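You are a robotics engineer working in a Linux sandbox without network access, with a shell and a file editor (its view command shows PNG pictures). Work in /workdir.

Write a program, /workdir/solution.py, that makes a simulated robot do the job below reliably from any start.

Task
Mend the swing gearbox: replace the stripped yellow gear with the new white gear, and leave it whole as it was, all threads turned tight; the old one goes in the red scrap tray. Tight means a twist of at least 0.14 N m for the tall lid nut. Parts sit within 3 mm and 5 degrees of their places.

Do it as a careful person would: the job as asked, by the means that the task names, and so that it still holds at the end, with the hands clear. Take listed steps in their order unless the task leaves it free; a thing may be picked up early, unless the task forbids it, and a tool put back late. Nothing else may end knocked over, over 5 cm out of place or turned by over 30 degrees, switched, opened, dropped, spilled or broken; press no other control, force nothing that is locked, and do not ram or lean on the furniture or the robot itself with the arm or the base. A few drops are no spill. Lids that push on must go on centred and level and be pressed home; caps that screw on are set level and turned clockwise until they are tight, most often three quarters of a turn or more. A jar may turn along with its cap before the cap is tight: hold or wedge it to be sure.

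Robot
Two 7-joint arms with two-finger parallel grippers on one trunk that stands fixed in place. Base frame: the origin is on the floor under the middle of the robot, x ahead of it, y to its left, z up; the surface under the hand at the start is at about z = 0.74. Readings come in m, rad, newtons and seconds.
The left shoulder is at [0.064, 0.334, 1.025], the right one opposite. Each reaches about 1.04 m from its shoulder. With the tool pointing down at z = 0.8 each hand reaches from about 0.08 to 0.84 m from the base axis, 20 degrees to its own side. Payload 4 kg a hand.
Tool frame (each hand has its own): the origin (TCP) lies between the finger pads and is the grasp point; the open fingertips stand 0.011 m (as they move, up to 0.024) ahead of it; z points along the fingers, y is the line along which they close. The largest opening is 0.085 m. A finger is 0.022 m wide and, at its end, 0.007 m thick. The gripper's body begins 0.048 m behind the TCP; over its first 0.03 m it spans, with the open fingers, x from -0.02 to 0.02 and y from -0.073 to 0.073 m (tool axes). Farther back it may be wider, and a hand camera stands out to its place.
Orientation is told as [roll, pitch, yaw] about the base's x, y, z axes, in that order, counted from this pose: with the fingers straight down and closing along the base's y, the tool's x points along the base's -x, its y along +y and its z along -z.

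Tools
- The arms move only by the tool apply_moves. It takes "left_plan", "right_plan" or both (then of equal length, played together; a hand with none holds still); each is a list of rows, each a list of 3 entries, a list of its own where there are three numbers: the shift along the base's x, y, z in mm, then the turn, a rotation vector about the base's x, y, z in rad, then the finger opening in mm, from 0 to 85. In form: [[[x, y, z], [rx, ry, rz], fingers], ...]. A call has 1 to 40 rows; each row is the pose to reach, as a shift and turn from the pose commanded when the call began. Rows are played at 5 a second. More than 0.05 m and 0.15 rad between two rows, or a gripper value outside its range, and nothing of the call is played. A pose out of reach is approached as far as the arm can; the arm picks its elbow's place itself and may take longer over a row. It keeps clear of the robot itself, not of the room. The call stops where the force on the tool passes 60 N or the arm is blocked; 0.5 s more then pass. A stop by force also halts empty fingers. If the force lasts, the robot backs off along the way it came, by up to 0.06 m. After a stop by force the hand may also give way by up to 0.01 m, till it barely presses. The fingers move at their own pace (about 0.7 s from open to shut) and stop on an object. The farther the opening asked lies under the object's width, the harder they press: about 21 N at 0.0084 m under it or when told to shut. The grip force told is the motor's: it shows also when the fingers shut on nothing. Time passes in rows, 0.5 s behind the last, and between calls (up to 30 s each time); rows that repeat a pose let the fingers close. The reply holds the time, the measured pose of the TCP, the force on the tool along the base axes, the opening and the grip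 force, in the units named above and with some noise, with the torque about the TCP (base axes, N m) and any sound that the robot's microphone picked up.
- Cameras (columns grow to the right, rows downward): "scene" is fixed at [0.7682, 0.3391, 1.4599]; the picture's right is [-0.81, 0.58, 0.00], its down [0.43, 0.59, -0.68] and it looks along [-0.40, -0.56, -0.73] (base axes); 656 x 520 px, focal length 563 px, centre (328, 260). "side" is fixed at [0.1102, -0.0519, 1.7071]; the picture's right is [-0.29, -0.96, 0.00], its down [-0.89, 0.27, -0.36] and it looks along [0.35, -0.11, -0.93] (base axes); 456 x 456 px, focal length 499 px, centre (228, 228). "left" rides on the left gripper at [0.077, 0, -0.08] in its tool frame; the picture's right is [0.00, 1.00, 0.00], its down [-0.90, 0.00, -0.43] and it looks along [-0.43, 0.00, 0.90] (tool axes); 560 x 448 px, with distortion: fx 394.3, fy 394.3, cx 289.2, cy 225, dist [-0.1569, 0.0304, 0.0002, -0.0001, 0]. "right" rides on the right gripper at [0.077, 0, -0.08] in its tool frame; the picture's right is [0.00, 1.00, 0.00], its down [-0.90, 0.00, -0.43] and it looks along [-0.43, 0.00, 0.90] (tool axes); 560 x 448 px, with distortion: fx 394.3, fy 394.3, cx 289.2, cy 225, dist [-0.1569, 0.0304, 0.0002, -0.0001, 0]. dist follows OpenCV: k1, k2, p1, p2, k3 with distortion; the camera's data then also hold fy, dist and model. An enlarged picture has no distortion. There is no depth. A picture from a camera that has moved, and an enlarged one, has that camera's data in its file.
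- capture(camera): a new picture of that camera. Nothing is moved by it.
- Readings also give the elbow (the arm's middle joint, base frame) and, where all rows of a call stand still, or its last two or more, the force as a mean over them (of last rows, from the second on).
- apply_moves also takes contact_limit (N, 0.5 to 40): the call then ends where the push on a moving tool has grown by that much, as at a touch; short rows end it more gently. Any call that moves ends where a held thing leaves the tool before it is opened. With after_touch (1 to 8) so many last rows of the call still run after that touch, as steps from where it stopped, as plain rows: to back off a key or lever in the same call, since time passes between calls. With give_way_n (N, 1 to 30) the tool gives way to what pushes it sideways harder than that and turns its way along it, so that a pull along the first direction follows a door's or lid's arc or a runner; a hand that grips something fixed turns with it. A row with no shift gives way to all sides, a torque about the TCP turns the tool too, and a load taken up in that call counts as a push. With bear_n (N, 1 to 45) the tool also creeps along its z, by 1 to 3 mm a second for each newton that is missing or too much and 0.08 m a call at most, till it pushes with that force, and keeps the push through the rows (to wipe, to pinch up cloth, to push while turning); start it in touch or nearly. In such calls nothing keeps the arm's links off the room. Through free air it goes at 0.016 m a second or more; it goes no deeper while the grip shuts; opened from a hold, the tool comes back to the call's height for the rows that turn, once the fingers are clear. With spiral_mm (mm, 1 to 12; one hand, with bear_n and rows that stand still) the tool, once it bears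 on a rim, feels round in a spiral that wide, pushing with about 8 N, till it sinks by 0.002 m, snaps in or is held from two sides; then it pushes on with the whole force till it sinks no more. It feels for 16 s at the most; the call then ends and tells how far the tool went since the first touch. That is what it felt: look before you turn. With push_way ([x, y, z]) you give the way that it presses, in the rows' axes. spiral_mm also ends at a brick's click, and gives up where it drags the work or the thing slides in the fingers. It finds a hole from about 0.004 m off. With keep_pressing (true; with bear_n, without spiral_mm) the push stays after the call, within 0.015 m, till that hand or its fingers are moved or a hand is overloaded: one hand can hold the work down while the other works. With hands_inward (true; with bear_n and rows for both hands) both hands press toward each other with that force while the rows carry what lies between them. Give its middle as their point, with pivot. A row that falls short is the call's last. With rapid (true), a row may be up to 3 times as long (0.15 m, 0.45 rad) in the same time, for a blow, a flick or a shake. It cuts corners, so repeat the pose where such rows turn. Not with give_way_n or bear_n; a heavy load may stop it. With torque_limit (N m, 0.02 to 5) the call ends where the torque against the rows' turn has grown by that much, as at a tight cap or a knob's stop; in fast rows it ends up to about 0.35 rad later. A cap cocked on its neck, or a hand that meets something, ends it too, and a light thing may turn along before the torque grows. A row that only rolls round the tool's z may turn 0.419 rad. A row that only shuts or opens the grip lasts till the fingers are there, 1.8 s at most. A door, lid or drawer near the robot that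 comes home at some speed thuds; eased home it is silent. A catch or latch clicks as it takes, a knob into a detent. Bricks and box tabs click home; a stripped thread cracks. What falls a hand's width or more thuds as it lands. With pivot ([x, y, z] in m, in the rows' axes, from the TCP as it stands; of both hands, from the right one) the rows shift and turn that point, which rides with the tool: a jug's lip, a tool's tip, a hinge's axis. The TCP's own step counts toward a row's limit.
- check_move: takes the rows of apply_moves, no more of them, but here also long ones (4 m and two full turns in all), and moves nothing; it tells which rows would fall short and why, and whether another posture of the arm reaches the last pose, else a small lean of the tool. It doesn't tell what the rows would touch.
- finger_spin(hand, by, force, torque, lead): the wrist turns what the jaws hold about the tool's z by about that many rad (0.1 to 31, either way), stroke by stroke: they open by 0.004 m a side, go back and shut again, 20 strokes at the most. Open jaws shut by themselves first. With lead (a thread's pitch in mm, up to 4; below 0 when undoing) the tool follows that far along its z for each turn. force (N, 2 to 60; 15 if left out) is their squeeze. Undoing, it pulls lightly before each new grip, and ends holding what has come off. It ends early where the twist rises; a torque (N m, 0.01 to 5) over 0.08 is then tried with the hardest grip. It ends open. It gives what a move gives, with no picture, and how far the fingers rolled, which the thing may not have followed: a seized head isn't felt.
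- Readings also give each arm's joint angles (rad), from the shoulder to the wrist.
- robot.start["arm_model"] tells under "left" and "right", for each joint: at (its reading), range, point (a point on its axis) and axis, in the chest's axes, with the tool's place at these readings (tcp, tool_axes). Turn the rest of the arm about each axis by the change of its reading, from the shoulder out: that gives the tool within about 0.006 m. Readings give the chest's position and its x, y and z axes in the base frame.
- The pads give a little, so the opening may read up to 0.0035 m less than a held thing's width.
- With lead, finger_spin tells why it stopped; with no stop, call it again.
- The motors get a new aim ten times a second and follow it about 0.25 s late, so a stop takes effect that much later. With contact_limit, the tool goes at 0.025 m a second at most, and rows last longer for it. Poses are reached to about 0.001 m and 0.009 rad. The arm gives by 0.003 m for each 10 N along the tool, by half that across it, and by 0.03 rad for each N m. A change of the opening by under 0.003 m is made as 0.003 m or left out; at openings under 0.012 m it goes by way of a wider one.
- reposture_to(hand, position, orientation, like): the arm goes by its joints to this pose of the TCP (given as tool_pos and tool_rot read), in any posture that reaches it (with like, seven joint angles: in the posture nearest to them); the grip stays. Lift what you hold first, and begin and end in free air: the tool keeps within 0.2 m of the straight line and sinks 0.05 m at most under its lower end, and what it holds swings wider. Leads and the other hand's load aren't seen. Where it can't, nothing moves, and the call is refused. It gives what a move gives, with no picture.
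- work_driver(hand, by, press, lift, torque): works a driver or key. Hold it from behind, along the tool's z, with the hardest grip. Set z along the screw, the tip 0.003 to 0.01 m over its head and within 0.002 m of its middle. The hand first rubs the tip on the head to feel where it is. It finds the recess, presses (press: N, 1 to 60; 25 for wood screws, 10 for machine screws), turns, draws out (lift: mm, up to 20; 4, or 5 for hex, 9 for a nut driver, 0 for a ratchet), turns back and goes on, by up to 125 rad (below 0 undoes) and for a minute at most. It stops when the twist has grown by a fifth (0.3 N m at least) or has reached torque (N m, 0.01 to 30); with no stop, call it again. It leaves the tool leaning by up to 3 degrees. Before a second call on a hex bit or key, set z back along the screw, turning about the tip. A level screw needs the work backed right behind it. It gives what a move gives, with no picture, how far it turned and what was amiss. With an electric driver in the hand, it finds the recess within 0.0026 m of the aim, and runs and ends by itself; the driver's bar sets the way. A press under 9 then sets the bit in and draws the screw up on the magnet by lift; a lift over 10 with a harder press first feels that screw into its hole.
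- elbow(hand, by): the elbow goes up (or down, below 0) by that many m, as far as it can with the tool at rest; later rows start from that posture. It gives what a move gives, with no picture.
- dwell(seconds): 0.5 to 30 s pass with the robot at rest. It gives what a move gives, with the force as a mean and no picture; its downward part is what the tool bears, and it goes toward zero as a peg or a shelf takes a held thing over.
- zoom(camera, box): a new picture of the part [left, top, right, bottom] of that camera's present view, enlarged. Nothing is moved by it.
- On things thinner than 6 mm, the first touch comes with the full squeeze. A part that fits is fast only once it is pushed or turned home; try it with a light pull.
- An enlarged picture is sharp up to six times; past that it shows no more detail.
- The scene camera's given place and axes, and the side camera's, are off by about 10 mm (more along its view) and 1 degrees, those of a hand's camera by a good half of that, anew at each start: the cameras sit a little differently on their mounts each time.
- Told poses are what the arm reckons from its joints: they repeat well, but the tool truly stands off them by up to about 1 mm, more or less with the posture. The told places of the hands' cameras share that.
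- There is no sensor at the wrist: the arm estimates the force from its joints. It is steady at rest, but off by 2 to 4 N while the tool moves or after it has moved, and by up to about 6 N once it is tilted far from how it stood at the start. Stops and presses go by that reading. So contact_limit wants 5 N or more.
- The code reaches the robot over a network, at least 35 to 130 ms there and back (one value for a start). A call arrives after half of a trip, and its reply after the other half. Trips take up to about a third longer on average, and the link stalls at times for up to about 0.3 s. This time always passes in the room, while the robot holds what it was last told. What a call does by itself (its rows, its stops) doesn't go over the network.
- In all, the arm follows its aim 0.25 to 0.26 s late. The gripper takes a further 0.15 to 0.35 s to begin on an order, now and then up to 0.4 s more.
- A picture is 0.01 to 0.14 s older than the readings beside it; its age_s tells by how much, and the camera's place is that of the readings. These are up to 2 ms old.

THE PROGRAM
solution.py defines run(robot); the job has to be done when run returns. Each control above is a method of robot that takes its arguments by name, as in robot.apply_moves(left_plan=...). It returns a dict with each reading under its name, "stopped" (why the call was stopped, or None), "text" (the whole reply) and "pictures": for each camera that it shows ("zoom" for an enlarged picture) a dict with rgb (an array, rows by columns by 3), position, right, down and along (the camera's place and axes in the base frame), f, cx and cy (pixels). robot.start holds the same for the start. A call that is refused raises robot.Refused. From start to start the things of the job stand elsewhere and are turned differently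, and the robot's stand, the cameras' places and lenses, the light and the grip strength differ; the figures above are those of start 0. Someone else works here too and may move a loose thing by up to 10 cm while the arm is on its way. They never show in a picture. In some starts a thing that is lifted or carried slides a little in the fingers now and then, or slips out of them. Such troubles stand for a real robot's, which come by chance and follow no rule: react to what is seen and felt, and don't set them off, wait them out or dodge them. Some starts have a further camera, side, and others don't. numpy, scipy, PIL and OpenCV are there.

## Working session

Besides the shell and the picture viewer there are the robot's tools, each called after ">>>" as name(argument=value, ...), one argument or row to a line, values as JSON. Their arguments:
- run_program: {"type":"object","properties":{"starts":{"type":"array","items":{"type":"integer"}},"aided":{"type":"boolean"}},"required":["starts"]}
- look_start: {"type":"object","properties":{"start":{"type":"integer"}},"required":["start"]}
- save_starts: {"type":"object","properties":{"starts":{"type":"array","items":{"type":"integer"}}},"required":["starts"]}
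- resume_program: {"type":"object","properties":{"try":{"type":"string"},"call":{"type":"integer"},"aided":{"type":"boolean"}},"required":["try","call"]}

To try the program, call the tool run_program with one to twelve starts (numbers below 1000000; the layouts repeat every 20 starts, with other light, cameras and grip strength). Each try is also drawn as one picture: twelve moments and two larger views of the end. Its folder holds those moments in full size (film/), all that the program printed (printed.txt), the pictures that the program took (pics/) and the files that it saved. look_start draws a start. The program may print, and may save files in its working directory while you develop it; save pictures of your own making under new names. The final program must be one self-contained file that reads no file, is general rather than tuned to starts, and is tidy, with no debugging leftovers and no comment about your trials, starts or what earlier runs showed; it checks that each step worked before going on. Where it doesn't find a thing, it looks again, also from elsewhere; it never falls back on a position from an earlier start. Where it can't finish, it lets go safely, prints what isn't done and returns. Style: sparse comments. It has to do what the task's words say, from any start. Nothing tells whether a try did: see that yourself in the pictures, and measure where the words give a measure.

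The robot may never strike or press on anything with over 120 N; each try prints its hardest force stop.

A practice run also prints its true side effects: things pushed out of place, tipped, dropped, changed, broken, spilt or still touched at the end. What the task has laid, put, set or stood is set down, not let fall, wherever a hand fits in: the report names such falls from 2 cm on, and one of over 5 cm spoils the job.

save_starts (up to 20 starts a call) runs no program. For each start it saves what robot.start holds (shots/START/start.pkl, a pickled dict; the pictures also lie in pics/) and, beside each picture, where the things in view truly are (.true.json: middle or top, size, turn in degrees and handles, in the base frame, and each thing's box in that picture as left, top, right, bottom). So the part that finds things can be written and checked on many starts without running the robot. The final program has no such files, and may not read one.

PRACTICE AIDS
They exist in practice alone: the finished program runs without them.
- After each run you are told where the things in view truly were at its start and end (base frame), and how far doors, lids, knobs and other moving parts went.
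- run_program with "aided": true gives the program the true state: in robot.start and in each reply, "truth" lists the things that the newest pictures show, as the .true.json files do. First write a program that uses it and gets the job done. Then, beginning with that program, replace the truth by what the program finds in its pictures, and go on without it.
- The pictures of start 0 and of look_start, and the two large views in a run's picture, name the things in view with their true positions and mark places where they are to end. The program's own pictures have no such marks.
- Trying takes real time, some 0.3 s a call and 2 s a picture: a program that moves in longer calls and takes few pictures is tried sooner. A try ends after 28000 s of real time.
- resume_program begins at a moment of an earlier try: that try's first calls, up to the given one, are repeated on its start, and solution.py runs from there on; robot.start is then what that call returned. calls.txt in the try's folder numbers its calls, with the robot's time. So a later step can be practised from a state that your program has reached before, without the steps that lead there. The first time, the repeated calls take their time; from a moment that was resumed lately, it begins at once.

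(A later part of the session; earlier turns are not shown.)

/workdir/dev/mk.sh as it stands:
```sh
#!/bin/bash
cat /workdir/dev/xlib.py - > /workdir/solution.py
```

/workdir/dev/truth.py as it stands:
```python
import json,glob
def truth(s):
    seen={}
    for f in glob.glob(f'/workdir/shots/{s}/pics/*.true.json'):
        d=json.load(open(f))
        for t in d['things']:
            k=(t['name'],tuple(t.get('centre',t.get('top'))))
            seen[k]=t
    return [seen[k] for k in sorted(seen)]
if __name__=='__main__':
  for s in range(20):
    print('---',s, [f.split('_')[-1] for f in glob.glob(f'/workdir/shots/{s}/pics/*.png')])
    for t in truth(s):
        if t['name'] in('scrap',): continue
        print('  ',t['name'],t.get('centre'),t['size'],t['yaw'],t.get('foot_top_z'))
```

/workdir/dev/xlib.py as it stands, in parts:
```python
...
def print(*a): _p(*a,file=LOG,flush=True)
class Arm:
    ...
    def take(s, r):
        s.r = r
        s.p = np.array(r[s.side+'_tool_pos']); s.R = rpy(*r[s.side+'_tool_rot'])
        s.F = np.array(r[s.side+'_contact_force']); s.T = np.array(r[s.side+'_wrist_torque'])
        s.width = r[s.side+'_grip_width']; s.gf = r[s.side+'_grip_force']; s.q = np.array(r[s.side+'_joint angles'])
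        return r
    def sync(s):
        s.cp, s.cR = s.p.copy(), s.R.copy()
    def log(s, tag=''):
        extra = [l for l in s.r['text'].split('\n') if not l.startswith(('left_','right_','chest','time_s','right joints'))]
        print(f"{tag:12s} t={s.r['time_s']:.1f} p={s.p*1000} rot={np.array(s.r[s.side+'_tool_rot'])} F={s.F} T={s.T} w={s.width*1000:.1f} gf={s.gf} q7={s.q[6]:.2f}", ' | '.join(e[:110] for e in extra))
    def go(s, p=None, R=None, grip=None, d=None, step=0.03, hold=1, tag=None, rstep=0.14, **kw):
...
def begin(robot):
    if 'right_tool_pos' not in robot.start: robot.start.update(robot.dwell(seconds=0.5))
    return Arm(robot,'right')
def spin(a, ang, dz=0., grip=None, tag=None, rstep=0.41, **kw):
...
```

View /workdir/start0/pics/000_scene.png

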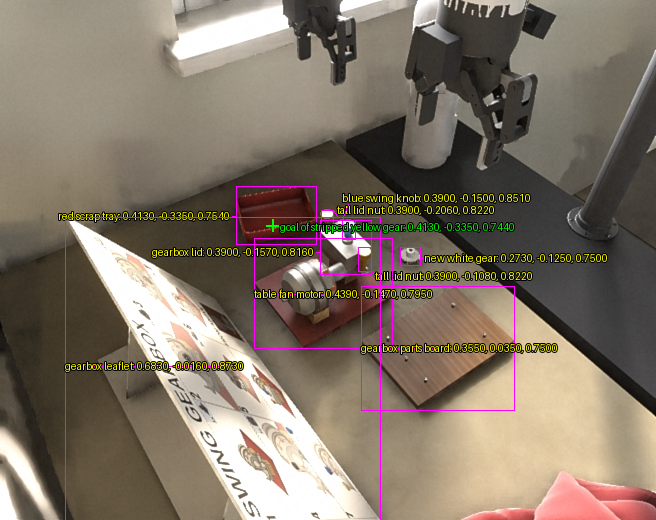

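```bash
cd /workdir; python dev/truth.py | head -150; cat runs/018_start7/log.txt | cut -c1-330; ls runs/018_start7 runs/018_start7/pics
```

```text
--- 0 ['scene.png', 'left.png', 'right.png', 'side.png']
   blue swing knob [0.39, -0.15, 0.851] [0.02, 0.02, 0.025] -90.0 [0.839, 0.864]
   gearbox leaflet [0.683, -0.016, 0.873] [0.42, 0.193, 0.265] -89.0 [0.74, 1.005]
   gearbox lid [0.39, -0.157, 0.816] [0.112, 0.046, 0.037] -90.0 [0.798, 0.835]
   gearbox parts board [0.355, 0.035, 0.75] [0.13, 0.19, 0.021] -90.0 [0.74, 0.761]
   new white gear [0.273, -0.125, 0.75] [0.031, 0.031, 0.02] -86.0 [0.74, 0.76]
   red scrap tray [0.413, -0.335, 0.754] [0.1, 0.13, 0.028] -109.0 [0.74, 0.768]
   table fan motor [0.439, -0.147, 0.795] [0.15, 0.17, 0.111] -90.0 [0.74, 0.851]
   tall lid nut [0.39, -0.206, 0.822] [0.02, 0.02, 0.04] -90.0 [0.802, 0.842]
   tall lid nut [0.39, -0.108, 0.822] [0.02, 0.02, 0.04] -90.0 [0.802, 0.842]
--- 1 ['scene.png', 'left.png', 'right.png', 'side.png']
   blue swing knob [0.39, -0.15, 0.851] [0.02, 0.02, 0.025] -90.0 [0.839, 0.864]
   gearbox leaflet [0.725, -0.2, 0.873] [0.42, 0.193, 0.265] -90.0 [0.74, 1.005]
   gearbox lid [0.39, -0.157, 0.816] [0.112, 0.046, 0.037] -90.0 [0.798, 0.835]
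   gearbox parts board [0.445, 0.107, 0.75] [0.13, 0.19, 0.021] -115.0 [0.74, 0.761]
   new white gear [0.489, 0.003, 0.757] [0.031, 0.031, 0.02] 14.0 [0.736, 0.778]
   red scrap tray [0.461, -0.374, 0.754] [0.1, 0.13, 0.028] -56.0 [0.74, 0.768]
   table fan motor [0.439, -0.147, 0.795] [0.15, 0.17, 0.111] -90.0 [0.74, 0.851]
   tall lid nut [0.39, -0.206, 0.822] [0.02, 0.02, 0.04] -90.0 [0.802, 0.842]
   tall lid nut [0.39, -0.108, 0.822] [0.02, 0.02, 0.04] -90.0 [0.802, 0.842]
--- 2 ['scene.png', 'left.png', 'right.png', 'side.png']
   blue swing knob [0.39, -0.15, 0.851] [0.02, 0.02, 0.025] -90.0 [0.839, 0.864]
   gearbox leaflet [0.676, -0.033, 0.873] [0.42, 0.193, 0.265] -89.0 [0.74, 1.005]
   gearbox lid [0.39, -0.157, 0.816] [0.112, 0.046, 0.037] -90.0 [0.798, 0.835]
   gearbox parts board [0.444, 0.066, 0.75] [0.13, 0.19, 0.021] -80.0 [0.74, 0.761]
   new white gear [0.347, 0.011, 0.757] [0.031, 0.031, 0.02] 45.0 [0.737, 0.778]
   red scrap tray [0.383, -0.32, 0.754] [0.1, 0.13, 0.028] -95.0 [0.74, 0.768]
   table fan motor [0.439, -0.147, 0.795] [0.15, 0.17, 0.111] -90.0 [0.74, 0.851]
   tall lid nut [0.39, -0.206, 0.822] [0.02, 0.02, 0.04] -90.0 [0.802, 0.842]
   tall lid nut [0.39, -0.108, 0.822] [0.02, 0.02, 0.04] -90.0 [0.802, 0.842]
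--- 3 ['scene.png', 'left.png', 'right.png', 'side.png']
   blue swing knob [0.39, -0.15, 0.851] [0.02, 0.02, 0.025] -90.0 [0.839, 0.864]
   gearbox leaflet [0.718, -0.091, 0.873] [0.42, 0.193, 0.265] -83.0 [0.74, 1.005]
   gearbox lid [0.39, -0.157, 0.816] [0.112, 0.046, 0.037] -90.0 [0.798, 0.835]
   gearbox parts board [0.422, 0.052, 0.75] [0.13, 0.19, 0.021] -113.0 [0.74, 0.761]
   new white gear [0.332, 0.106, 0.758] [0.031, 0.031, 0.02] 44.0 [0.736, 0.779]
   red scrap tray [0.344, -0.333, 0.754] [0.1, 0.13, 0.028] -116.0 [0.74, 0.768]
   table fan motor [0.439, -0.147, 0.795] [0.15, 0.17, 0.111] -90.0 [0.74, 0.851]
   tall lid nut [0.39, -0.206, 0.822] [0.02, 0.02, 0.04] -90.0 [0.802, 0.842]
   tall lid nut [0.39, -0.108, 0.822] [0.02, 0.02, 0.04] -90.0 [0.802, 0.842]
--- 4 ['scene.png', 'left.png', 'right.png', 'side.png']
   blue swing knob [0.39, -0.15, 0.851] [0.02, 0.02, 0.025] -90.0 [0.839, 0.864]
   gearbox leaflet [0.71, -0.158, 0.873] [0.42, 0.193, 0.265] -92.0 [0.74, 1.005]
   gearbox lid [0.39, -0.157, 0.816] [0.112, 0.046, 0.037] -90.0 [0.798, 0.835]
   gearbox parts board [0.36, 0.067, 0.75] [0.13, 0.19, 0.021] -102.0 [0.74, 0.761]
   new white gear [0.251, 0.055, 0.757] [0.031, 0.031, 0.02] 151.0 [0.738, 0.776]
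   red scrap tray [0.349, -0.318, 0.754] [0.1, 0.13, 0.028] -117.0 [0.74, 0.768]
   table fan motor [0.439, -0.147, 0.795] [0.15, 0.17, 0.111] -90.0 [0.74, 0.851]
   tall lid nut [0.39, -0.206, 0.822] [0.02, 0.02, 0.04] -90.0 [0.802, 0.842]
   tall lid nut [0.39, -0.108, 0.822] [0.02, 0.02, 0.04] -90.0 [0.802, 0.842]
--- 5 ['scene.png', 'left.png', 'right.png', 'side.png']
   blue swing knob [0.39, -0.25, 0.851] [0.02, 0.02, 0.025] -90.0 [0.839, 0.864]
   gearbox leaflet [0.675, -0.164, 0.873] [0.42, 0.193, 0.265] -89.0 [0.74, 1.005]
   gearbox lid [0.39, -0.257, 0.816] [0.112, 0.046, 0.037] -90.0 [0.798, 0.835]
   gearbox parts board [0.355, -0.065, 0.75] [0.13, 0.19, 0.021] -90.0 [0.74, 0.761]
   new white gear [0.259, -0.259, 0.75] [0.031, 0.031, 0.02] -43.0 [0.74, 0.76]
   red scrap tray [0.308, -0.426, 0.754] [0.1, 0.13, 0.028] -70.0 [0.74, 0.768]
   table fan motor [0.439, -0.247, 0.795] [0.15, 0.17, 0.111] -90.0 [0.74, 0.851]
   tall lid nut [0.39, -0.306, 0.822] [0.02, 0.02, 0.04] -90.0 [0.802, 0.842]
   tall lid nut [0.39, -0.208, 0.822] [0.02, 0.02, 0.04] -90.0 [0.802, 0.842]
--- 6 ['scene.png', 'left.png', 'right.png', 'side.png']
   blue swing knob [0.39, -0.15, 0.851] [0.02, 0.02, 0.025] -90.0 [0.839, 0.864]
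   gearbox leaflet [0.741, -0.083, 0.873] [0.42, 0.193, 0.265] -82.0 [0.74, 1.005]
   gearbox lid [0.39, -0.157, 0.816] [0.112, 0.046, 0.037] -90.0 [0.798, 0.835]
   gearbox parts board [0.333, 0.065, 0.75] [0.13, 0.19, 0.021] -106.0 [0.74, 0.761]
   new white gear [0.296, 0.022, 0.762] [0.031, 0.031, 0.02] -97.0 [0.752, 0.772]
   red scrap tray [0.301, -0.34, 0.754] [0.1, 0.13, 0.028] -80.0 [0.74, 0.768]
   table fan motor [0.439, -0.147, 0.795] [0.15, 0.17, 0.111] -90.0 [0.74, 0.851]
   tall lid nut [0.39, -0.206, 0.822] [0.02, 0.02, 0.04] -90.0 [0.802, 0.842]
   tall lid nut [0.39, -0.108, 0.822] [0.02, 0.02, 0.04] -90.0 [0.802, 0.842]
--- 7 ['scene.png', 'left.png', 'right.png', 'side.png']
   blue swing knob [0.39, -0.15, 0.851] [0.02, 0.02, 0.025] -90.0 [0.839, 0.864]
   gearbox leaflet [0.731, -0.103, 0.873] [0.42, 0.193, 0.265] -92.0 [0.74, 1.005]
   gearbox lid [0.39, -0.157, 0.816] [0.112, 0.046, 0.037] -90.0 [0.798, 0.835]
   gearbox parts board [0.355, 0.035, 0.75] [0.13, 0.19, 0.021] -90.0 [0.74, 0.761]
   new white gear [0.311, -0.121, 0.75] [0.031, 0.031, 0.02] -99.0 [0.74, 0.76]
   red scrap tray [0.396, -0.326, 0.754] [0.1, 0.13, 0.028] -127.0 [0.74, 0.768]
   table fan motor [0.439, -0.147, 0.795] [0.15, 0.17, 0.111] -90.0 [0.74, 0.851]
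   tall lid nut [0.39, -0.206, 0.822] [0.02, 0.02, 0.04] -90.0 [0.802, 0.842]
   tall lid nut [0.39, -0.108, 0.822] [0.02, 0.02, 0.04] -90.0 [0.802, 0.842]
--- 8 ['scene.png', 'left.png', 'right.png', 'side.png']
   blue swing knob [0.39, -0.15, 0.851] [0.02, 0.02, 0.025] -90.0 [0.839, 0.864]
   gearbox leaflet [0.723, -0.125, 0.873] [0.42, 0.193, 0.265] -93.0 [0.74, 1.005]
   gearbox lid [0.39, -0.157, 0.816] [0.112, 0.046, 0.037] -90.0 [0.798, 0.835]
   gearbox parts board [0.464, 0.077, 0.75] [0.13, 0.19, 0.021] -59.0 [0.74, 0.761]
   new white gear [0.565, 0.09, 0.762] [0.031, 0.031, 0.02] -43.0 [0.752, 0.772]
   red scrap tray [0.439, -0.316, 0.754] [0.1, 0.13, 0.028] -79.0 [0.74, 0.768]
   table fan motor [0.439, -0.147, 0.795] [0.15, 0.17, 0.111] -90.0 [0.74, 0.851]
   tall lid nut [0.39, -0.206, 0.822] [0.02, 0.02, 0.04] -90.0 [0.802, 0.842]
   tall lid nut [0.39, -0.108, 0.822] [0.02, 0.02, 0.04] -90.0 [0.802, 0.842]
--- 9 ['scene.png', 'left.png', 'right.png', 'side.png']
   blue swing knob [0.39, -0.15, 0.851] [0.02, 0.02, 0.025] -90.0 [0.839, 0.864]
   gearbox leaflet [0.683, -0.196, 0.873] [0.42, 0.193, 0.265] -88.0 [0.74, 1.005]
   gearbox lid [0.39, -0.157, 0.816] [0.112, 0.046, 0.037] -90.0 [0.798, 0.835]
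   gearbox parts board [0.348, 0.056, 0.75] [0.13, 0.19, 0.021] -125.0 [0.74, 0.761]
   new white gear [0.355, 0.016, 0.762] [0.031, 0.031, 0.02] -160.0 [0.752, 0.772]
   red scrap tray [0.427, -0.387, 0.754] [0.1, 0.13, 0.028] -61.0 [0.74, 0.768]
   table fan motor [0.439, -0.147, 0.795] [0.15, 0.17, 0.111] -90.0 [0.74, 0.851]
   tall lid nut [0.39, -0.206, 0.822] [0.02, 0.02, 0.04] -90.0 [0.802, 0.842]
   tall lid nut [0.39, -0.108, 0.822] [0.02, 0.02, 0.04] -90.0 [0.802, 0.842]
--- 10 ['scene.png', 'left.png', 'right.png', 'side.png']
   blue swing knob [0.39, -0.2, 0.851] [0.02, 0.02, 0.025] -90.0 [0.839, 0.864]
   gearbox leaflet [0.728, -0.214, 0.873] [0.42, 0.193, 0.265] -94.0 [0.74, 1.005]
   gearbox lid [0.39, -0.207, 0.816] [0.112, 0.046, 0.037] -90.0 [0.798, 0.835]
   gearbox parts board [0.359, -0.015, 0.75] [0.13, 0.19, 0.021] -106.0 [0.74, 0.761]
   new white gear [0.281, 0.013, 0.762] [0.031, 0.031, 0.02] -148.0 [0.752, 0.772]
   red scrap tray [0.359, -0.409, 0.754] [0.1, 0.13, 0.028] -85.0 [0.74, 0.768]
   table fan motor [0.439, -0.197, 0.795] [0.15, 0.17, 0.111] -90.0 [0.74, 0.851]
   tall lid nut [0.39, -0.256, 0.822] [0.02, 0.02, 0.04] -90.0 [0.802, 0.842]
   tall lid nut [0.39, -0.158, 0.822] [0.02, 0.02, 0.04] -90.0 [0.802, 0.842]
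--- 11 ['scene.png', 'left.png', 'right.png', 'side.png']
   blue swing knob [0.39, -0.15, 0.851] [0.02, 0.02, 0.025] -90.0 [0.839, 0.864]
   gearbox leaflet [0.677, -0.14, 0.873] [0.42, 0.193, 0.265] -79.0 [0.74, 1.005]
   gearbox lid [0.39, -0.157, 0.816] [0.112, 0.046, 0.037] -90.0 [0.798, 0.835]
   gearbox parts board [0.355, 0.035, 0.75] [0.13, 0.19, 0.021] -90.0 [0.74, 0.761]
   new white gear [0.314, -0.069, 0.75] [0.031, 0.031, 0.02] -126.0 [0.74, 0.76]
   red scrap tray [0.379, -0.375, 0.754] [0.1, 0.13, 0.028] -113.0 [0.74, 0.768]
   table fan motor [0.439, -0.147, 0.795] [0.15, 0.17, 0.111] -90.0 [0.74, 0.851]
   tall lid nut [0.39, -0.206, 0.822] [0.02, 0.02, 0.04] -90.0 [0.802, 0.842]
   tall lid nut [0.39, -0.108, 0.822] [0.02, 0.02, 0.04] -90.0 [0.802, 0.842]
--- 12 ['scene.png', 'left.png', 'right.png', 'side.png']
   blue swing knob [0.39, -0.15, 0.851] [0.02, 0.02, 0.025] -90.0 [0.839, 0.864]
   gearbox leaflet [0.686, -0.092, 0.873] [0.42, 0.193, 0.265] -104.0 [0.74, 1.005]
   gearbox lid [0.39, -0.157, 0.816] [0.112, 0.046, 0.037] -90.0 [0.798, 0.835]
   gearbox parts board [0.355, 0.035, 0.75] [0.13, 0.19, 0.021] -90.0 [0.74, 0.761]
   new white gear [0.297, -0.184, 0.75] [0.031, 0.031, 0.02] 138.0 [0.74, 0.76]
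   red scrap tray [0.455, -0.353, 0.754] [0.1, 0.13, 0.028] -96.0 [0.74, 0.768]
   table fan motor [0.439, -0.147, 0.795] [0.15, 0.17, 0.111] -90.0 [0.74, 0.851]
   tall lid nut [0.39, -0.206, 0.822] [0.02, 0.02, 0.04] -90.0 [0.802, 0.842]
   tall lid nut [0.39, -0.108, 0.822] [0.02, 0.02, 0.04] -90.0 [0.802, 0.842]
--- 13 ['scene.png', 'left.png', 'right.png', 'side.png']
   blue swing knob [0.39, -0.15, 0.851] [0.02, 0.02, 0.025] -90.0 [0.839, 0.864]
   gearbox leaflet [0.723, -0.171, 0.873] [0.42, 0.193, 0.265] -98.0 [0.74, 1.005]
   gearbox lid [0.39, -0.157, 0.816] [0.112, 0.046, 0.037] -90.0 [0.798, 0.835]
   gearbox parts board [0.335, 0.08, 0.75] [0.13, 0.19, 0.021] -123.0 [0.74, 0.761]
   new white gear [0.35, 0.063, 0.762] [0.031, 0.031, 0.02] 58.0 [0.752, 0.772]
   red scrap tray [0.498, -0.37, 0.754] [0.1, 0.13, 0.028] -100.0 [0.74, 0.768]
   table fan motor [0.439, -0.147, 0.795] [0.15, 0.17, 0.111] -90.0 [0.74, 0.851]
   tall lid nut [0.39, -0.206, 0.822] [0.02, 0.02, 0.04] -90.0 [0.802, 0.842]
   tall lid nut [0.39, -0.108, 0.822] [0.02, 0.02, 0.04] -90.0 [0.802, 0.842]
--- 14 ['scene.png', 'left.png', 'right.png', 'side.png']
   blue swing knob [0.39, -0.15, 0.851] [0.02, 0.02, 0.025] -90.0 [0.839, 0.864]
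   gearbox leaflet [0.733, -0.208, 0.873] [0.42, 0.193, 0.265] -87.0 [0.74, 1.005]
   gearbox lid [0.39, -0.157, 0.816] [0.112, 0.046, 0.037] -90.0 [0.798, 0.835]
   gearbox parts board [0.473, 0.043, 0.75] [0.13, 0.19, 0.021] -72.0 [0.74, 0.761]
   new white gear [0.382, 0.069, 0.762] [0.031, 0.031, 0.02] 91.0 [0.752, 0.772]
   red scrap tray [0.454, -0.355, 0.754] [0.1, 0.13, 0.028] -71.0 [0.74, 0.768]
   table fan motor [0.439, -0.147, 0.795] [0.15, 0.17, 0.111] -90.0 [0.74, 0.851]
   tall lid nut [0.39, -0.206, 0.822] [0.02, 0.02, 0.04] -90.0 [0.802, 0.842]
   tall lid nut [0.39, -0.108, 0.822] [0.02, 0.02, 0.04] -90.0 [0.802, 0.842]
[ 0.449  0.124  0.058  1.689  0.319  1.471 -2.018]
survey       t=8.7 p=[ 390.1 -297.1 1076.1] rot=[-0.002  0.353  1.569] F=[-0.6  0.  -0.5] T=[-0.06 -0.31 -0.09] w=85.2 gf=0.1 q7=-2.02 
survey       t=11.4 p=[ 389.8   42.9 1075.8] rot=[-0.002  0.353  1.567] F=[-1.4  1.   0. ] T=[-0.09 -0.22 -0.05] w=85.2 gf=0.0 q7=-2.53 
cal          t=13.8 p=[ 389.7 -162.   921.5] rot=[0.002 0.003 1.573] F=[ 0.5  1.  -0.4] T=[-0.19  0.01 -0.24] w=85.2 gf=0.0 q7=-2.09 
cal          t=16.4 p=[ 367.2 -135.   915.4] rot=[0.002 0.398 2.374] F=[-0.9  1.3 -0.7] T=[-0.1  -0.18 -0.16] w=85.2 gf=0.0 q7=-2.09 
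cal          t=19.0 p=[ 408.2 -157.4  919.6] rot=[-0.002 -0.147 -3.138] F=[0.4 0.8 0.2] T=[-0.16  0.1  -0.03] w=85.2 gf=0.0 q7=-0.76 
cal          t=21.5 p=[ 373.4 -134.7  917.5] rot=[ 0.3    0.    -2.342] F=[-0.6 -0.2 -0.3] T=[ 0.22 -0.31 -0.02] w=85.2 gf=0.1 q7=-0.61 
cal          t=24.6 p=[ 388.7 -184.3  918. ] rot=[ 0.023  0.363 -1.6  ] F=[ 1.6  0.8 -0.9] T=[-0.1   0.13  0.2 ] w=85.2 gf=0.1 q7=0.61 the right upper arm leant on something, up to 44 N | stops so far: 1 | stopped in row 8 (right hand): the arm was blocked (upper arm on something outside); the commanded pose is now
cal          t=27.2 p=[ 386.2 -154.3  923.3] rot=[ 0.035 -0.037 -0.698] F=[ 1.4  0.9 -0.1] T=[-0.16  0.15  0.06] w=85.2 gf=0.0 q7=1.06 stops so far: 1
gear         t=32.5 p=[ 296.9 -121.2  900.4] rot=[0.026 0.262 3.112] F=[0.  0.9 0. ] T=[-0.03 -0.13 -0.16] w=85.2 gf=0.1 q7=-1.16 stops so far: 1
gear         t=36.0 p=[ 311.  -107.2  899.8] rot=[0.023 0.264 1.543] F=[0.4 0.9 0. ] T=[-0.23  0.02 -0.02] w=85.2 gf=0.0 q7=-2.23 stops so far: 1
board        t=38.0 p=[354.8  31.4 910. ] rot=[0.029 0.166 1.544] F=[-0.5  0.8  0. ] T=[-0.13 -0.05 -0.22] w=85.2 gf=0.1 q7=-2.24 stops so far: 1
tray         t=40.9 p=[ 395.6 -330.   913.7] rot=[0.028 0.164 1.543] F=[-1.   0.9 -0.5] T=[-0.11 -0.26 -0.14] w=85.2 gf=0.1 q7=-1.55 stops so far: 1
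runs/018_start7:
cal.pkl
calls.txt
film
film.png
log.txt
pics
printed.txt
solution.py

runs/018_start7/pics:
000_left.json
000_left.png
000_right.json
000_right.png
000_scene.json
000_scene.png
000_side.json
000_side.png
004_right.json
004_right.png
007_right.json
007_right.png
009_right.json
009_right.png
011_right.json
011_right.png
014_right.json
014_right.png
017_right.json
017_right.png
019_right.json
019_right.png
022_right.json
022_right.png
027_zoom.json
027_zoom.png
029_zoom.json
029_zoom.png
032_right.json
032_right.png
034_right.json
034_right.png
```

View /workdir/runs/018_start7/film.png

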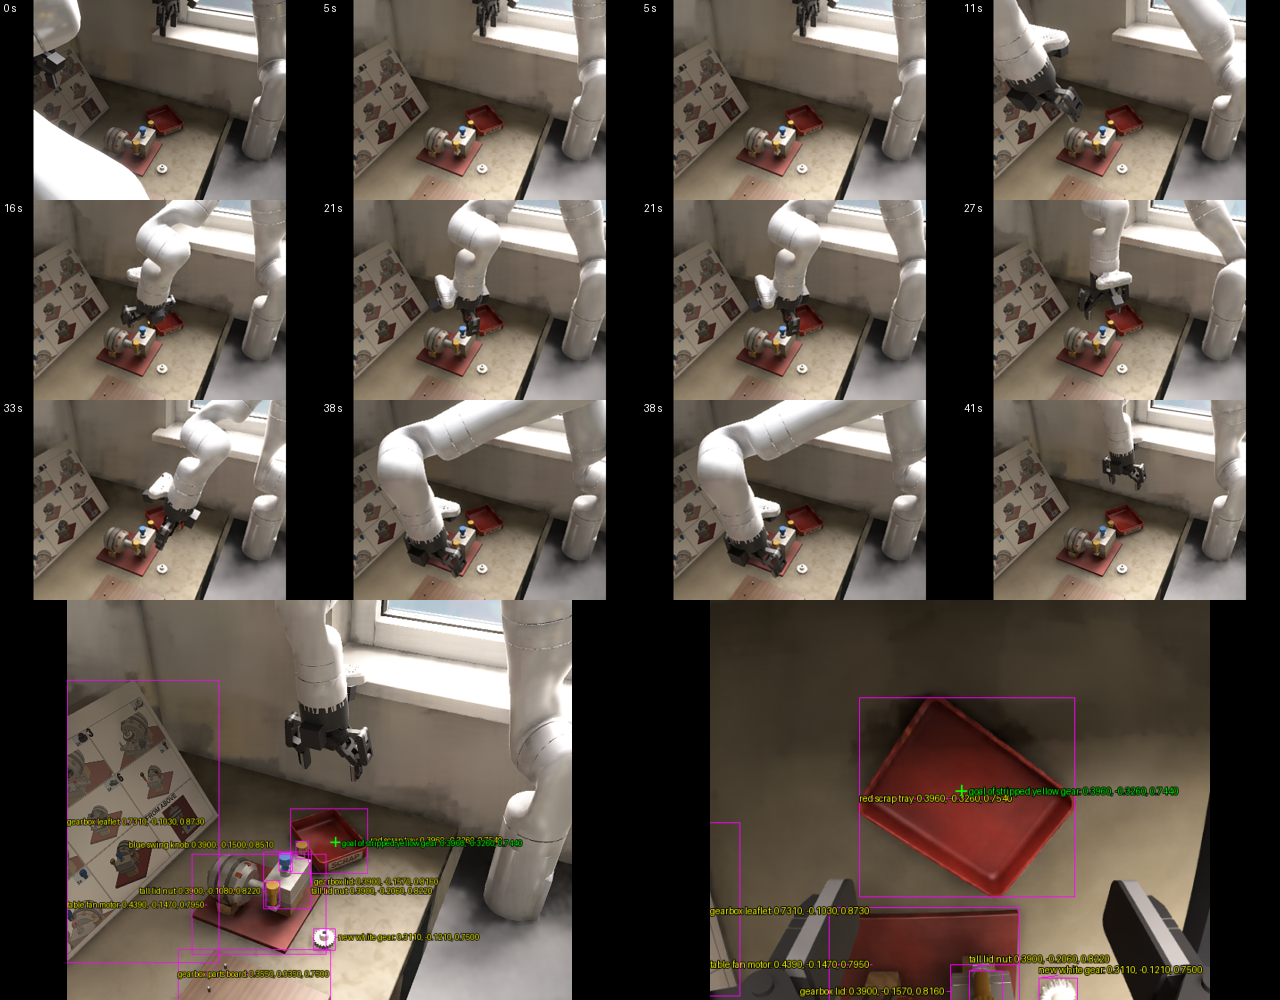

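```bash
cd /workdir; cat runs/018_start7/printed.txt; cat runs/018_start7/calls.txt | cut -c1-200; python - <<'E'
import pickle,numpy as np
np.set_printoptions(precision=3,suppress=True,linewidth=160)
for s in (1,7):
    D,T=pickle.load(open(f'runs/018_start{s}/cal.pkl','rb'))
    for d in D: print(s,d['tag'],d['q'])
st=pickle.load(open('shots/7/start.pkl','rb'))
print(st.keys()); print(st['arm_model']['right'])
for s in range(20):
    st=pickle.load(open(f'shots/{s}/start.pkl','rb'))
    print(s,[ (k,np.array(v['position'])) for k,v in st['pictures'].items() if k in('side','scene')], st['chest position'], st['right_tool_pos'], st['left_tool_pos'])
E
```

```text
1 5.4 s apply_moves
2 8.7 s reposture_to
3 8.8 s capture
4 11.4 s apply_moves
5 11.5 s capture
6 13.8 s apply_moves
7 13.9 s capture
8 16.4 s apply_moves
9 16.5 s capture
10 19.0 s apply_moves
11 19.1 s capture
12 21.5 s apply_moves
13 21.6 s capture
14 24.6 s apply_moves
15 24.7 s capture
16 27.2 s apply_moves
17 27.3 s capture
18 28.3 s apply_moves
19 30.3 s apply_moves
20 32.5 s apply_moves
21 32.6 s zoom
22 36.0 s apply_moves
23 36.2 s zoom
24 38.0 s apply_moves
25 38.1 s capture
26 40.9 s apply_moves
27 41.0 s capture
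1 survey [ 0.41   0.129  0.019  1.682  0.318  1.477 -2.018]
1 survey [ 0.929  0.695 -0.094  0.824  0.258  1.918 -2.525]
1 cal [ 0.372  0.304 -0.12   1.943  0.044  0.895 -2.089]
1 cal [ 0.747  0.332 -0.187  2.033  0.588  0.92  -2.091]
1 cal [-0.11   0.552 -0.77   1.745  0.314  1.126 -0.763]
1 cal [ 0.173  0.443 -0.846  1.986  0.737  1.049 -0.62 ]
1 cal [-0.833  0.747 -1.47   2.101  0.644  0.801  0.602]
1 cal [-0.391  0.75  -1.457  1.957  0.86   1.201  1.056]
1 gear [ 0.887  0.555  0.141  1.614  0.182  0.826 -0.915]
1 gear [ 0.984  0.873  0.497  1.058 -0.183  1.464 -2.176]
1 board [ 1.068  0.894  0.459  0.967 -0.258  1.484 -2.299]
1 tray [ 0.49   0.445  0.599  1.857 -0.04   0.929 -1.496]
7 survey [ 0.449  0.124  0.058  1.689  0.319  1.471 -2.018]
7 survey [ 0.927  0.695 -0.098  0.822  0.262  1.92  -2.532]
7 cal [ 0.368  0.307 -0.131  1.937  0.052  0.902 -2.094]
7 cal [ 0.74   0.335 -0.197  2.028  0.586  0.929 -2.089]
7 cal [-0.106  0.55  -0.771  1.745  0.321  1.129 -0.764]
7 cal [ 0.187  0.435 -0.826  1.986  0.726  1.042 -0.613]
7 cal [-0.829  0.74  -1.464  2.101  0.635  0.798  0.607]
7 cal [-0.387  0.747 -1.452  1.955  0.855  1.201  1.056]
7 gear [ 1.33   0.162  0.44   2.295  0.286  0.581 -1.164]
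7 gear [ 1.351  0.464  0.682  1.92  -0.12   1.052 -2.225]
7 board [ 1.299  0.658  0.621  1.497 -0.284  1.241 -2.244]
7 tray [ 0.742  0.33   0.766  2.044 -0.08   0.89  -1.548]
dict_keys(['stopped', 'text', 'time_s', 'left_tool_pos', 'left_tool_rot', 'left_contact_force', 'left_wrist_torque', 'left_grip_width', 'left_grip_force', 'left_joint angles', 'left_elbow', 'right_tool_pos', 'right_tool_rot', 'right_contact_force', 'right_wrist_torque', 'right_grip_width', 'right_grip_force', 'right_joint angles', 'right_elbow', 'chest position', 'chest axes', 'pictures', 'arm_model'])
{'at': [0.42045, 0.29304, 0.9821, 1.5982, -0.24766, 1.38248, -2.55289], 'range': [[-3.05433, 3.05433], [-2.19911, 2.19911], [-3.05433, 3.05433], [0.03491, 2.53073], [-3.05433, 3.05433], [-2.04204, 2.04204], [-3.05433, 3.05433]], 'point': [[0.06, -0.33, -0.1284], [0.0622, -0.3349, 0.0], [0.1203, -0.3159, 0.2014], [0.1789, -0.2858, 0.4013], [0.3525, -0.3942, 0.3609], [0.4391, -0.4518, 0.3411], [0.4394, -0.4516, 0.1737]], 'axis': [[0.0, 0.0, 1.0], [-0.4081, 0.9129, 0.0], [-0.2637, -0.1179, -0.9574], [0.5003, 0.8319, -0.2402], [-0.8172, 0.5453, 0.1865], [0.5551, 0.8318, 0.0006], [-0.001, 0.0, 1.0]], 'slides': [False, False, False, False, False, False, False], 'tcp': [0.4395, -0.4516, 0.0316], 'tool_axes': [[-1.0, -0.0002, -0.001], [-0.0002, 1.0, 0.0], [0.001, 0.0, -1.0]]}
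0 [('scene', array([0.768, 0.339, 1.46 ])), ('side', array([ 0.11 , -0.052,  1.707]))] [0.0001, 0.0001, 1.0249] [0.3136, -0.337, 1.0157] [0.3764, 0.0052, 1.1086]
1 [('scene', array([0.116, 0.152, 1.575])), ('side', array([0.726, 0.355, 1.348]))] [0.0, -0.0001, 1.0249] [0.3058, -0.3437, 1.0394] [0.5433, 0.01, 1.0893]
2 [('scene', array([0.157, 0.484, 1.407])), ('side', array([-0.463,  0.824,  1.843]))] [0.0001, -0.0001, 1.0248] [0.4413, -0.3936, 1.1008] [0.3761, -0.0066, 1.0991]
3 [('scene', array([0.181, 0.395, 1.504])), ('side', array([0.716, 0.593, 1.753]))] [-0.0, 0.0, 1.025] [0.2928, -0.355, 1.061] [0.3756, -0.0167, 1.1046]
4 [('scene', array([0.337, 0.468, 1.397])), ('side', array([ 0.07 , -0.119,  1.657]))] [0.0, 0.0001, 1.0249] [0.3447, -0.3041, 1.04] [0.5434, -0.008, 1.0718]
5 [('scene', array([-0.114,  0.161,  1.478])), ('side', array([-0.527,  0.552,  1.987]))] [-0.0001, 0.0001, 1.025] [0.4121, -0.4815, 1.126] [0.5431, -0.0266, 1.076]
6 [('scene', array([0.013, 0.245, 1.549])), ('side', array([0.473, 0.681, 1.714]))] [-0.0001, 0.0001, 1.0248] [0.4305, -0.4565, 1.1035] [0.5427, 0.0301, 1.0785]
7 [('scene', array([0.095, 0.383, 1.437])), ('side', array([ 0.101, -0.077,  2.069]))] [0.0, -0.0001, 1.0249] [0.4395, -0.4517, 1.0565] [0.5414, 0.0476, 1.0738]
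8 [('scene', array([0.29 , 0.501, 1.363])), ('side', array([-0.072,  0.597,  2.206]))] [0.0, -0.0, 1.0247] [0.3809, -0.453, 1.1254] [0.543, 0.0041, 1.0895]
9 [('scene', array([-0.123,  0.347,  1.127])), ('side', array([0.683, 0.322, 1.384]))] [0.0, 0.0, 1.0248] [0.3771, -0.4816, 1.0468] [0.3763, 0.0049, 1.0227]
10 [('scene', array([0.009, 0.29 , 1.41 ])), ('side', array([0.756, 0.064, 1.56 ]))] [-0.0001, 0.0, 1.0249] [0.2664, -0.375, 1.0607] [0.4557, -0.0619, 1.1256]
11 [('scene', array([0.024, 0.214, 1.489])), ('side', array([-0.314,  0.618,  2.024]))] [0.0001, -0.0001, 1.0249] [0.2796, -0.3651, 1.0681] [0.5421, 0.0366, 1.1043]
12 [('scene', array([0.32 , 0.483, 1.413])), ('side', array([-0.156,  0.828,  2.012]))] [0.0, 0.0, 1.0246] [0.4529, -0.4456, 1.0561] [0.5411, -0.0487, 1.0854]
13 [('scene', array([0.707, 0.169, 1.561])), ('side', array([ 0.235, -0.184,  1.708]))] [-0.0001, -0.0, 1.0248] [0.3791, -0.4752, 1.1256] [0.3755, -0.0254, 1.0393]
14 [('scene', array([-0.095,  0.248,  1.369])), ('side', array([-0.354,  0.479,  2.099]))] [0.0001, 0.0002, 1.0247] [0.4314, -0.4561, 1.0564] [0.5415, 0.0408, 1.0829]
15 [('scene', array([0.234, 0.58 , 1.112])), ('side', array([0.639, 0.699, 1.631]))] [-0.0001, -0.0, 1.0248] [0.3927, -0.4965, 1.1253] [0.5431, 0.01, 1.0906]
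16 [('scene', array([0.725, 0.358, 1.403])), ('side', array([-0.223,  0.356,  1.133]))] [-0.0, 0.0002, 1.0249] [0.432, -0.4543, 1.0719] [0.5406, -0.0549, 1.0892]
17 [('scene', array([0.733, 0.28 , 1.5  ])), ('side', array([ 0.18 , -0.049,  1.686]))] [-0.0, 0.0001, 1.025] [0.2763, -0.2561, 1.0915] [0.3743, 0.0364, 1.0546]
18 [('scene', array([0.772, 0.086, 1.55 ])), ('side', array([ 0.176, -0.149,  1.688]))] [0.0001, 0.0001, 1.0247] [0.291, -0.3562, 1.0283] [0.376, -0.0031, 1.1175]
19 [('scene', array([0.04 , 0.31 , 1.511])), ('side', array([0.506, 0.61 , 1.764]))] [0.0001, -0.0, 1.0248] [0.4281, -0.4582, 1.0579] [0.5419, 0.0424, 1.0938]
```

```bash
cd /workdir; dev/mk.sh <<'E'
def run(robot):
    a=begin(robot)
    def el(tag): print(tag, 't=%.1f'%a.r['time_s'], 'yaw %.2f'%a.r['right_tool_rot'][2], a.q, a.r['right_elbow'], a.r['stopped'])
    el('start')
    for i in range(4):
        spin(a,1.0); el('spin')
    spin(a,-4.0); el('back')
    spin(a,4.0); el('fwd')
    spin(a,-4.0); el('back')
    a.take(robot.elbow(hand='right',by=0.2)); el('elbow'); a.log()
    for i in range(3):
        a.go(R=Ro.from_euler('z',0.8).as_matrix()@a.cR, d=[0,0,0.01]); el('slow')
    a.take(robot.elbow(hand='right',by=0.2)); el('elbow'); a.log()
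    spin(a,-2.4); el('back')
    a.take(robot.elbow(hand='right',by=0.2)); el('elbow'); a.log()
E
python - <<'E'
import pickle,numpy as np
for s in range(20):
    st=pickle.load(open(f'/workdir/shots/{s}/start.pkl','rb'))
    print(s, st['right_joint angles'], st['right_elbow'], st['left_joint angles'], st['left_elbow'])
E
```

```text
0 [-1.761, -0.499, -1.136, 2.023, -0.459, 1.367, -2.365] [0.0901, -0.126, 1.3919] [0.784, 0.337, -0.019, 1.246, 0.007, 1.559, 2.339] [0.1621, 0.2359, 1.4222]
1 [-1.756, -0.522, -1.044, 1.977, -0.449, 1.459, -2.311] [0.0909, -0.1181, 1.387] [0.539, 0.7, -0.12, 0.71, 0.079, 1.735, 2.52] [0.2949, 0.1961, 1.347]
2 [0.66, 0.253, 1.089, 1.515, -0.225, 1.508, -2.714] [0.1529, -0.2691, 1.4311] [0.827, 0.358, 0.019, 1.246, -0.007, 1.538, 2.334] [0.1641, 0.2251, 1.419]
3 [-1.679, -0.48, -0.948, 1.943, -0.387, 1.499, -2.325] [0.0731, -0.131, 1.396] [0.85, 0.374, 0.033, 1.204, -0.012, 1.564, 2.323] [0.1661, 0.2179, 1.4159]
4 [1.895, -0.581, 1.183, 1.939, 0.536, 1.464, 2.3] [0.1411, -0.5409, 1.38] [0.567, 0.728, -0.12, 0.714, 0.08, 1.702, 2.496] [0.2989, 0.185, 1.3401]
5 [0.278, 0.197, 0.871, 1.443, -0.15, 1.569, -2.559] [0.146, -0.314, 1.4369] [0.557, 0.777, -0.257, 0.623, 0.183, 1.754, 2.435] [0.3119, 0.1799, 1.3261]
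6 [0.461, 0.257, 1.051, 1.492, -0.223, 1.517, -2.552] [0.1641, -0.2878, 1.43] [0.447, 0.668, -0.267, 0.82, 0.166, 1.669, 2.498] [0.2961, 0.2231, 1.356]
7 [0.421, 0.293, 0.983, 1.599, -0.248, 1.382, -2.553] [0.179, -0.2861, 1.426] [0.396, 0.641, -0.307, 0.894, 0.182, 1.63, 2.508] [0.293, 0.239, 1.3631]
8 [-0.061, 0.065, 0.337, 1.539, -0.023, 1.541, -2.745] [0.0889, -0.338, 1.4451] [0.548, 0.71, -0.124, 0.691, 0.08, 1.744, 2.513] [0.297, 0.1919, 1.3439]
9 [0.01, 0.119, 0.524, 1.745, -0.061, 1.297, -2.618] [0.1131, -0.3358, 1.4419] [0.639, 0.38, -0.229, 1.473, 0.087, 1.297, 2.265] [0.1881, 0.242, 1.416]
10 [-1.45, -0.389, -0.78, 1.988, -0.272, 1.442, -2.396] [0.0331, -0.1681, 1.4122] [0.801, 0.637, 0.066, 0.702, -0.04, 1.803, 2.382] [0.238, 0.1541, 1.363]
11 [-1.707, -0.51, -0.88, 1.946, -0.387, 1.539, -2.232] [0.0811, -0.1209, 1.3902] [0.45, 0.665, -0.255, 0.74, 0.159, 1.751, 2.517] [0.2951, 0.223, 1.357]
12 [0.466, 0.346, 1.059, 1.569, -0.305, 1.403, -2.522] [0.1962, -0.2709, 1.419] [0.649, 0.827, -0.066, 0.471, 0.052, 1.841, 2.463] [0.3101, 0.1471, 1.3101]
13 [-0.112, 0.082, 0.356, 1.522, -0.03, 1.543, -2.676] [0.0951, -0.3399, 1.4442] [0.878, 0.407, 0.056, 1.363, -0.023, 1.372, 2.32] [0.1708, 0.205, 1.411]
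14 [0.386, 0.264, 0.932, 1.616, -0.215, 1.368, -2.571] [0.169, -0.294, 1.43] [0.445, 0.644, -0.225, 0.843, 0.136, 1.665, 2.529] [0.29, 0.2258, 1.3621]
15 [0.066, 0.145, 0.642, 1.471, -0.087, 1.555, -2.569] [0.125, -0.3319, 1.441] [0.539, 0.703, -0.126, 0.7, 0.082, 1.744, 2.52] [0.296, 0.1949, 1.3459]
16 [0.367, 0.246, 0.897, 1.574, -0.194, 1.414, -2.595] [0.163, -0.2989, 1.4321] [0.688, 0.848, 0.07, 0.412, -0.052, 1.881, 2.48] [0.307, 0.1341, 1.303]
17 [1.564, -0.4, 0.801, 1.906, 0.284, 1.524, 2.323] [0.0661, -0.4898, 1.414] [0.435, 0.328, -0.44, 1.468, 0.14, 1.375, 2.26] [0.183, 0.2788, 1.4239]
18 [-1.653, -0.44, -1.004, 2.035, -0.375, 1.37, -2.368] [0.0669, -0.146, 1.4028] [0.85, 0.351, 0.063, 1.197, -0.023, 1.593, 2.351] [0.1599, 0.2251, 1.4199]
19 [0.389, 0.258, 0.942, 1.62, -0.213, 1.374, -2.56] [0.1671, -0.2951, 1.4301] [0.449, 0.644, -0.216, 0.806, 0.129, 1.7, 2.536] [0.289, 0.2258, 1.362]
```

>>> resume_program(
  try="018_start7",
  call=6,
)

```text
start 7: the program ran to its end; ended at 46 s after 14 calls; force stops 0; side effects: none; picture: runs/019_start7/film.png
truly, at the start (base frame, m): new white gear middle [0.311, -0.121, 0.75], turned -99.0 degrees; gearbox lid middle [0.39, -0.157, 0.816], turned -90.0 degrees; tall lid nut middle [0.39, -0.108, 0.822], turned -90.0 degrees; tall lid nut middle [0.39, -0.206, 0.822], turned -90.0 degrees; blue swing knob middle [0.39, -0.15, 0.851], turned -90.0 degrees; scrap top [0.396, -0.326, 0.744], turned -127.0 degrees; red scrap tray middle [0.396, -0.326, 0.754], turned -127.0 degrees; gearbox leaflet middle [0.731, -0.103, 0.873], turned -92.0 degrees; table fan motor middle [0.439, -0.147, 0.795], turned -90.0 degrees; gearbox parts board middle [0.355, 0.035, 0.75], turned -90.0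 degrees
truly, at the end (base frame, m): new white gear middle [0.311, -0.121, 0.75], turned -99.0 degrees; gearbox lid middle [0.39, -0.157, 0.816], turned -90.0 degrees; tall lid nut middle [0.39, -0.108, 0.822], turned -90.0 degrees; tall lid nut middle [0.39, -0.206, 0.822], turned -90.0 degrees; blue swing knob middle [0.39, -0.15, 0.851], turned -90.0 degrees; scrap top [0.396, -0.326, 0.744], turned -127.0 degrees; table fan motor middle [0.439, -0.147, 0.795], turned -90.0 degrees; red scrap tray middle [0.396, -0.326, 0.754], turned -127.0 degrees; gearbox parts board middle [0.355, 0.035, 0.75], turned -90.0 degrees; gearbox leaflet middle [0.731, -0.103, 0.873], turned -92.0 degrees; red work shorts middle [0.437, 0.395, 0.767], its own corners (two of the hem, then the upper outer ends) [[0.48, 0.357, 0.741], [0.475, 0.484, 0.741], [0.478, 0.425, 0.753], [0.526, 0.395, 0.741]], the middle of its top edge [0.461, 0.536, 0.774], 24% lying open
```

```bash
cd /workdir; cat $(ls -d runs/* | tail -1)/log.txt | cut -c1-260
```

```text
start t=13.8 yaw 1.57 [ 0.368  0.307 -0.131  1.937  0.052  0.902 -2.094] [0.1798, -0.2899, 1.4262] None
spin t=15.1 yaw 2.58 [-0.192  0.454 -0.901  1.916  0.422  0.976 -1.466] [0.2348, -0.3721, 1.4051] None
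spin t=16.4 yaw -2.71 [-0.405  0.904 -1.574  1.911  0.925  1.365 -1.007] [0.356, -0.469, 1.2901] None
spin t=17.9 yaw -1.71 [-0.358  1.103 -1.768  1.911  1.065  1.595 -0.171] [0.405, -0.473, 1.2199] None
spin t=19.9 yaw -1.33 [-0.333  1.159 -1.841  1.916  1.107  1.676  0.147] [0.4179, -0.4682, 1.199] stopped in row 2 (right hand): the arm was blocked (upper arm on something outside); the commanded pose is now the measured one
back t=23.3 yaw 0.94 [ 1.232  0.4    0.997  1.974 -0.387  0.958 -2.251] [0.1239, -0.174, 1.41] None
fwd t=26.9 yaw -1.34 [-0.394  0.923 -1.607  1.915  0.958  1.398  0.325] [0.361, -0.4692, 1.284] None
back t=30.4 yaw 0.94 [ 1.403  0.562  1.335  1.977 -0.606  1.079 -2.005] [0.1078, -0.1051, 1.378] None
elbow t=32.6 yaw 0.94 [ 0.984  0.321  0.635  1.965 -0.209  0.909 -2.445] [0.141, -0.2199, 1.4228] None
             t=32.6 p=[ 390.8 -161.3  924.3] rot=[-0.03  -0.002  0.944] F=[ 0.   1.3 -0.7] T=[-0.25  0.08 -0.24] w=85.2 gf=0.0 q7=-2.44 right hand out of reach, approached as far as the arm can: row 1 | hardest press of base, trunk or arm so far: 103 N | stops
slow t=34.6 yaw 1.74 [ 0.831  0.279  0.45   1.951 -0.15   0.92  -1.709] [0.144, -0.2471, 1.4291] None
slow t=36.7 yaw 2.54 [ 0.689  0.258  0.284  1.923 -0.103  0.956 -0.956] [0.148, -0.265, 1.4311] None
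slow t=38.7 yaw -2.94 [ 0.555  0.251  0.131  1.888 -0.066  1.002 -0.194] [0.153, -0.279, 1.4319] None
elbow t=39.6 yaw -2.94 [ 0.557  0.251  0.131  1.888 -0.066  1.004 -0.194] [0.152, -0.2789, 1.4319] None
             t=39.6 p=[ 390.9 -160.6  953.9] rot=[-0.023 -0.003 -2.942] F=[ 0.8  0.8 -0.1] T=[-0.14  0.15  0.03] w=85.2 gf=0.1 q7=-0.19 right hand out of reach, approached as far as the arm can: row 1 | hardest press of base, trunk or arm so far: 103 N | stops
back t=42.1 yaw 0.94 [ 1.412  0.949  1.848  1.915 -0.908  1.587 -1.602] [0.1281, 0.0087, 1.265] None
elbow t=45.6 yaw 0.94 [ 0.855  0.264  0.494  1.901 -0.159  1.011 -2.491] [0.1381, -0.2491, 1.43] None
             t=45.6 p=[ 391.1 -161.1  953.8] rot=[ 0.007 -0.011  0.944] F=[-0.3  1.5 -0.2] T=[ 0.   -0.05  0.05] w=85.2 gf=0.2 q7=-2.49 right hand out of reach, approached as far as the arm can: row 1 | hardest press of base, trunk or arm so far: 103 N | stops
```

```bash
cd /workdir
dev/mk.sh <<'E'
def run(robot):
    a=begin(robot)
    def el(tag): print(tag, 't=%.1f'%a.r['time_s'], np.array(a.r['right_tool_rot']), a.q, a.r['right_elbow'], a.r['stopped'])
    el('start')
    spin(a,-0.6,rstep=0.14); el('pre')
    for rs in (0.14,0.2,0.24,0.28):
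        spin(a,5.0,rstep=rs); el('fwd %.2f'%rs)
        spin(a,-5.0,rstep=rs); el('back')
    a.take(robot.elbow(hand='right',by=0.2)); el('elbow'); a.sync()
    spin(a,2.5,rstep=0.2); el('mid')
    a.take(robot.finger_spin(hand='right',by=-10,force=15)); el('fs'); a.log()
E
```

```text
(no output)
```

>>> resume_program(
  try="018_start7",
  call=6,
)

```text
start 7: the program ran to its end; ended at 70 s after 12 calls; force stops 0; side effects: none; picture: runs/020_start7/film.png
truly, at the start (base frame, m): new white gear middle [0.311, -0.121, 0.75], turned -99.0 degrees; gearbox lid middle [0.39, -0.157, 0.816], turned -90.0 degrees; tall lid nut middle [0.39, -0.108, 0.822], turned -90.0 degrees; tall lid nut middle [0.39, -0.206, 0.822], turned -90.0 degrees; blue swing knob middle [0.39, -0.15, 0.851], turned -90.0 degrees; scrap top [0.396, -0.326, 0.744], turned -127.0 degrees; red scrap tray middle [0.396, -0.326, 0.754], turned -127.0 degrees; gearbox leaflet middle [0.731, -0.103, 0.873], turned -92.0 degrees; table fan motor middle [0.439, -0.147, 0.795], turned -90.0 degrees; gearbox parts board middle [0.355, 0.035, 0.75], turned -90.0 degrees
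truly, at the end (base frame, m): new white gear middle [0.311, -0.121, 0.75], turned -99.0 degrees; gearbox lid middle [0.39, -0.157, 0.816], turned -90.0 degrees; tall lid nut middle [0.39, -0.108, 0.822], turned -90.0 degrees; tall lid nut middle [0.39, -0.206, 0.822], turned -90.0 degrees; blue swing knob middle [0.39, -0.15, 0.851], turned -90.0 degrees; scrap top [0.396, -0.326, 0.744], turned -127.0 degrees; table fan motor middle [0.439, -0.147, 0.795], turned -90.0 degrees; red scrap tray middle [0.396, -0.326, 0.754], turned -127.0 degrees; gearbox parts board middle [0.355, 0.035, 0.75], turned -90.0 degrees; gearbox leaflet middle [0.731, -0.103, 0.873], turned -92.0 degrees; red work shorts middle [0.437, 0.395, 0.767], its own corners (two of the hem, then the upper outer ends) [[0.48, 0.357, 0.741], [0.475, 0.484, 0.741], [0.478, 0.425, 0.753], [0.526, 0.395, 0.741]], the middle of its top edge [0.461, 0.536, 0.774], 24% lying open
```

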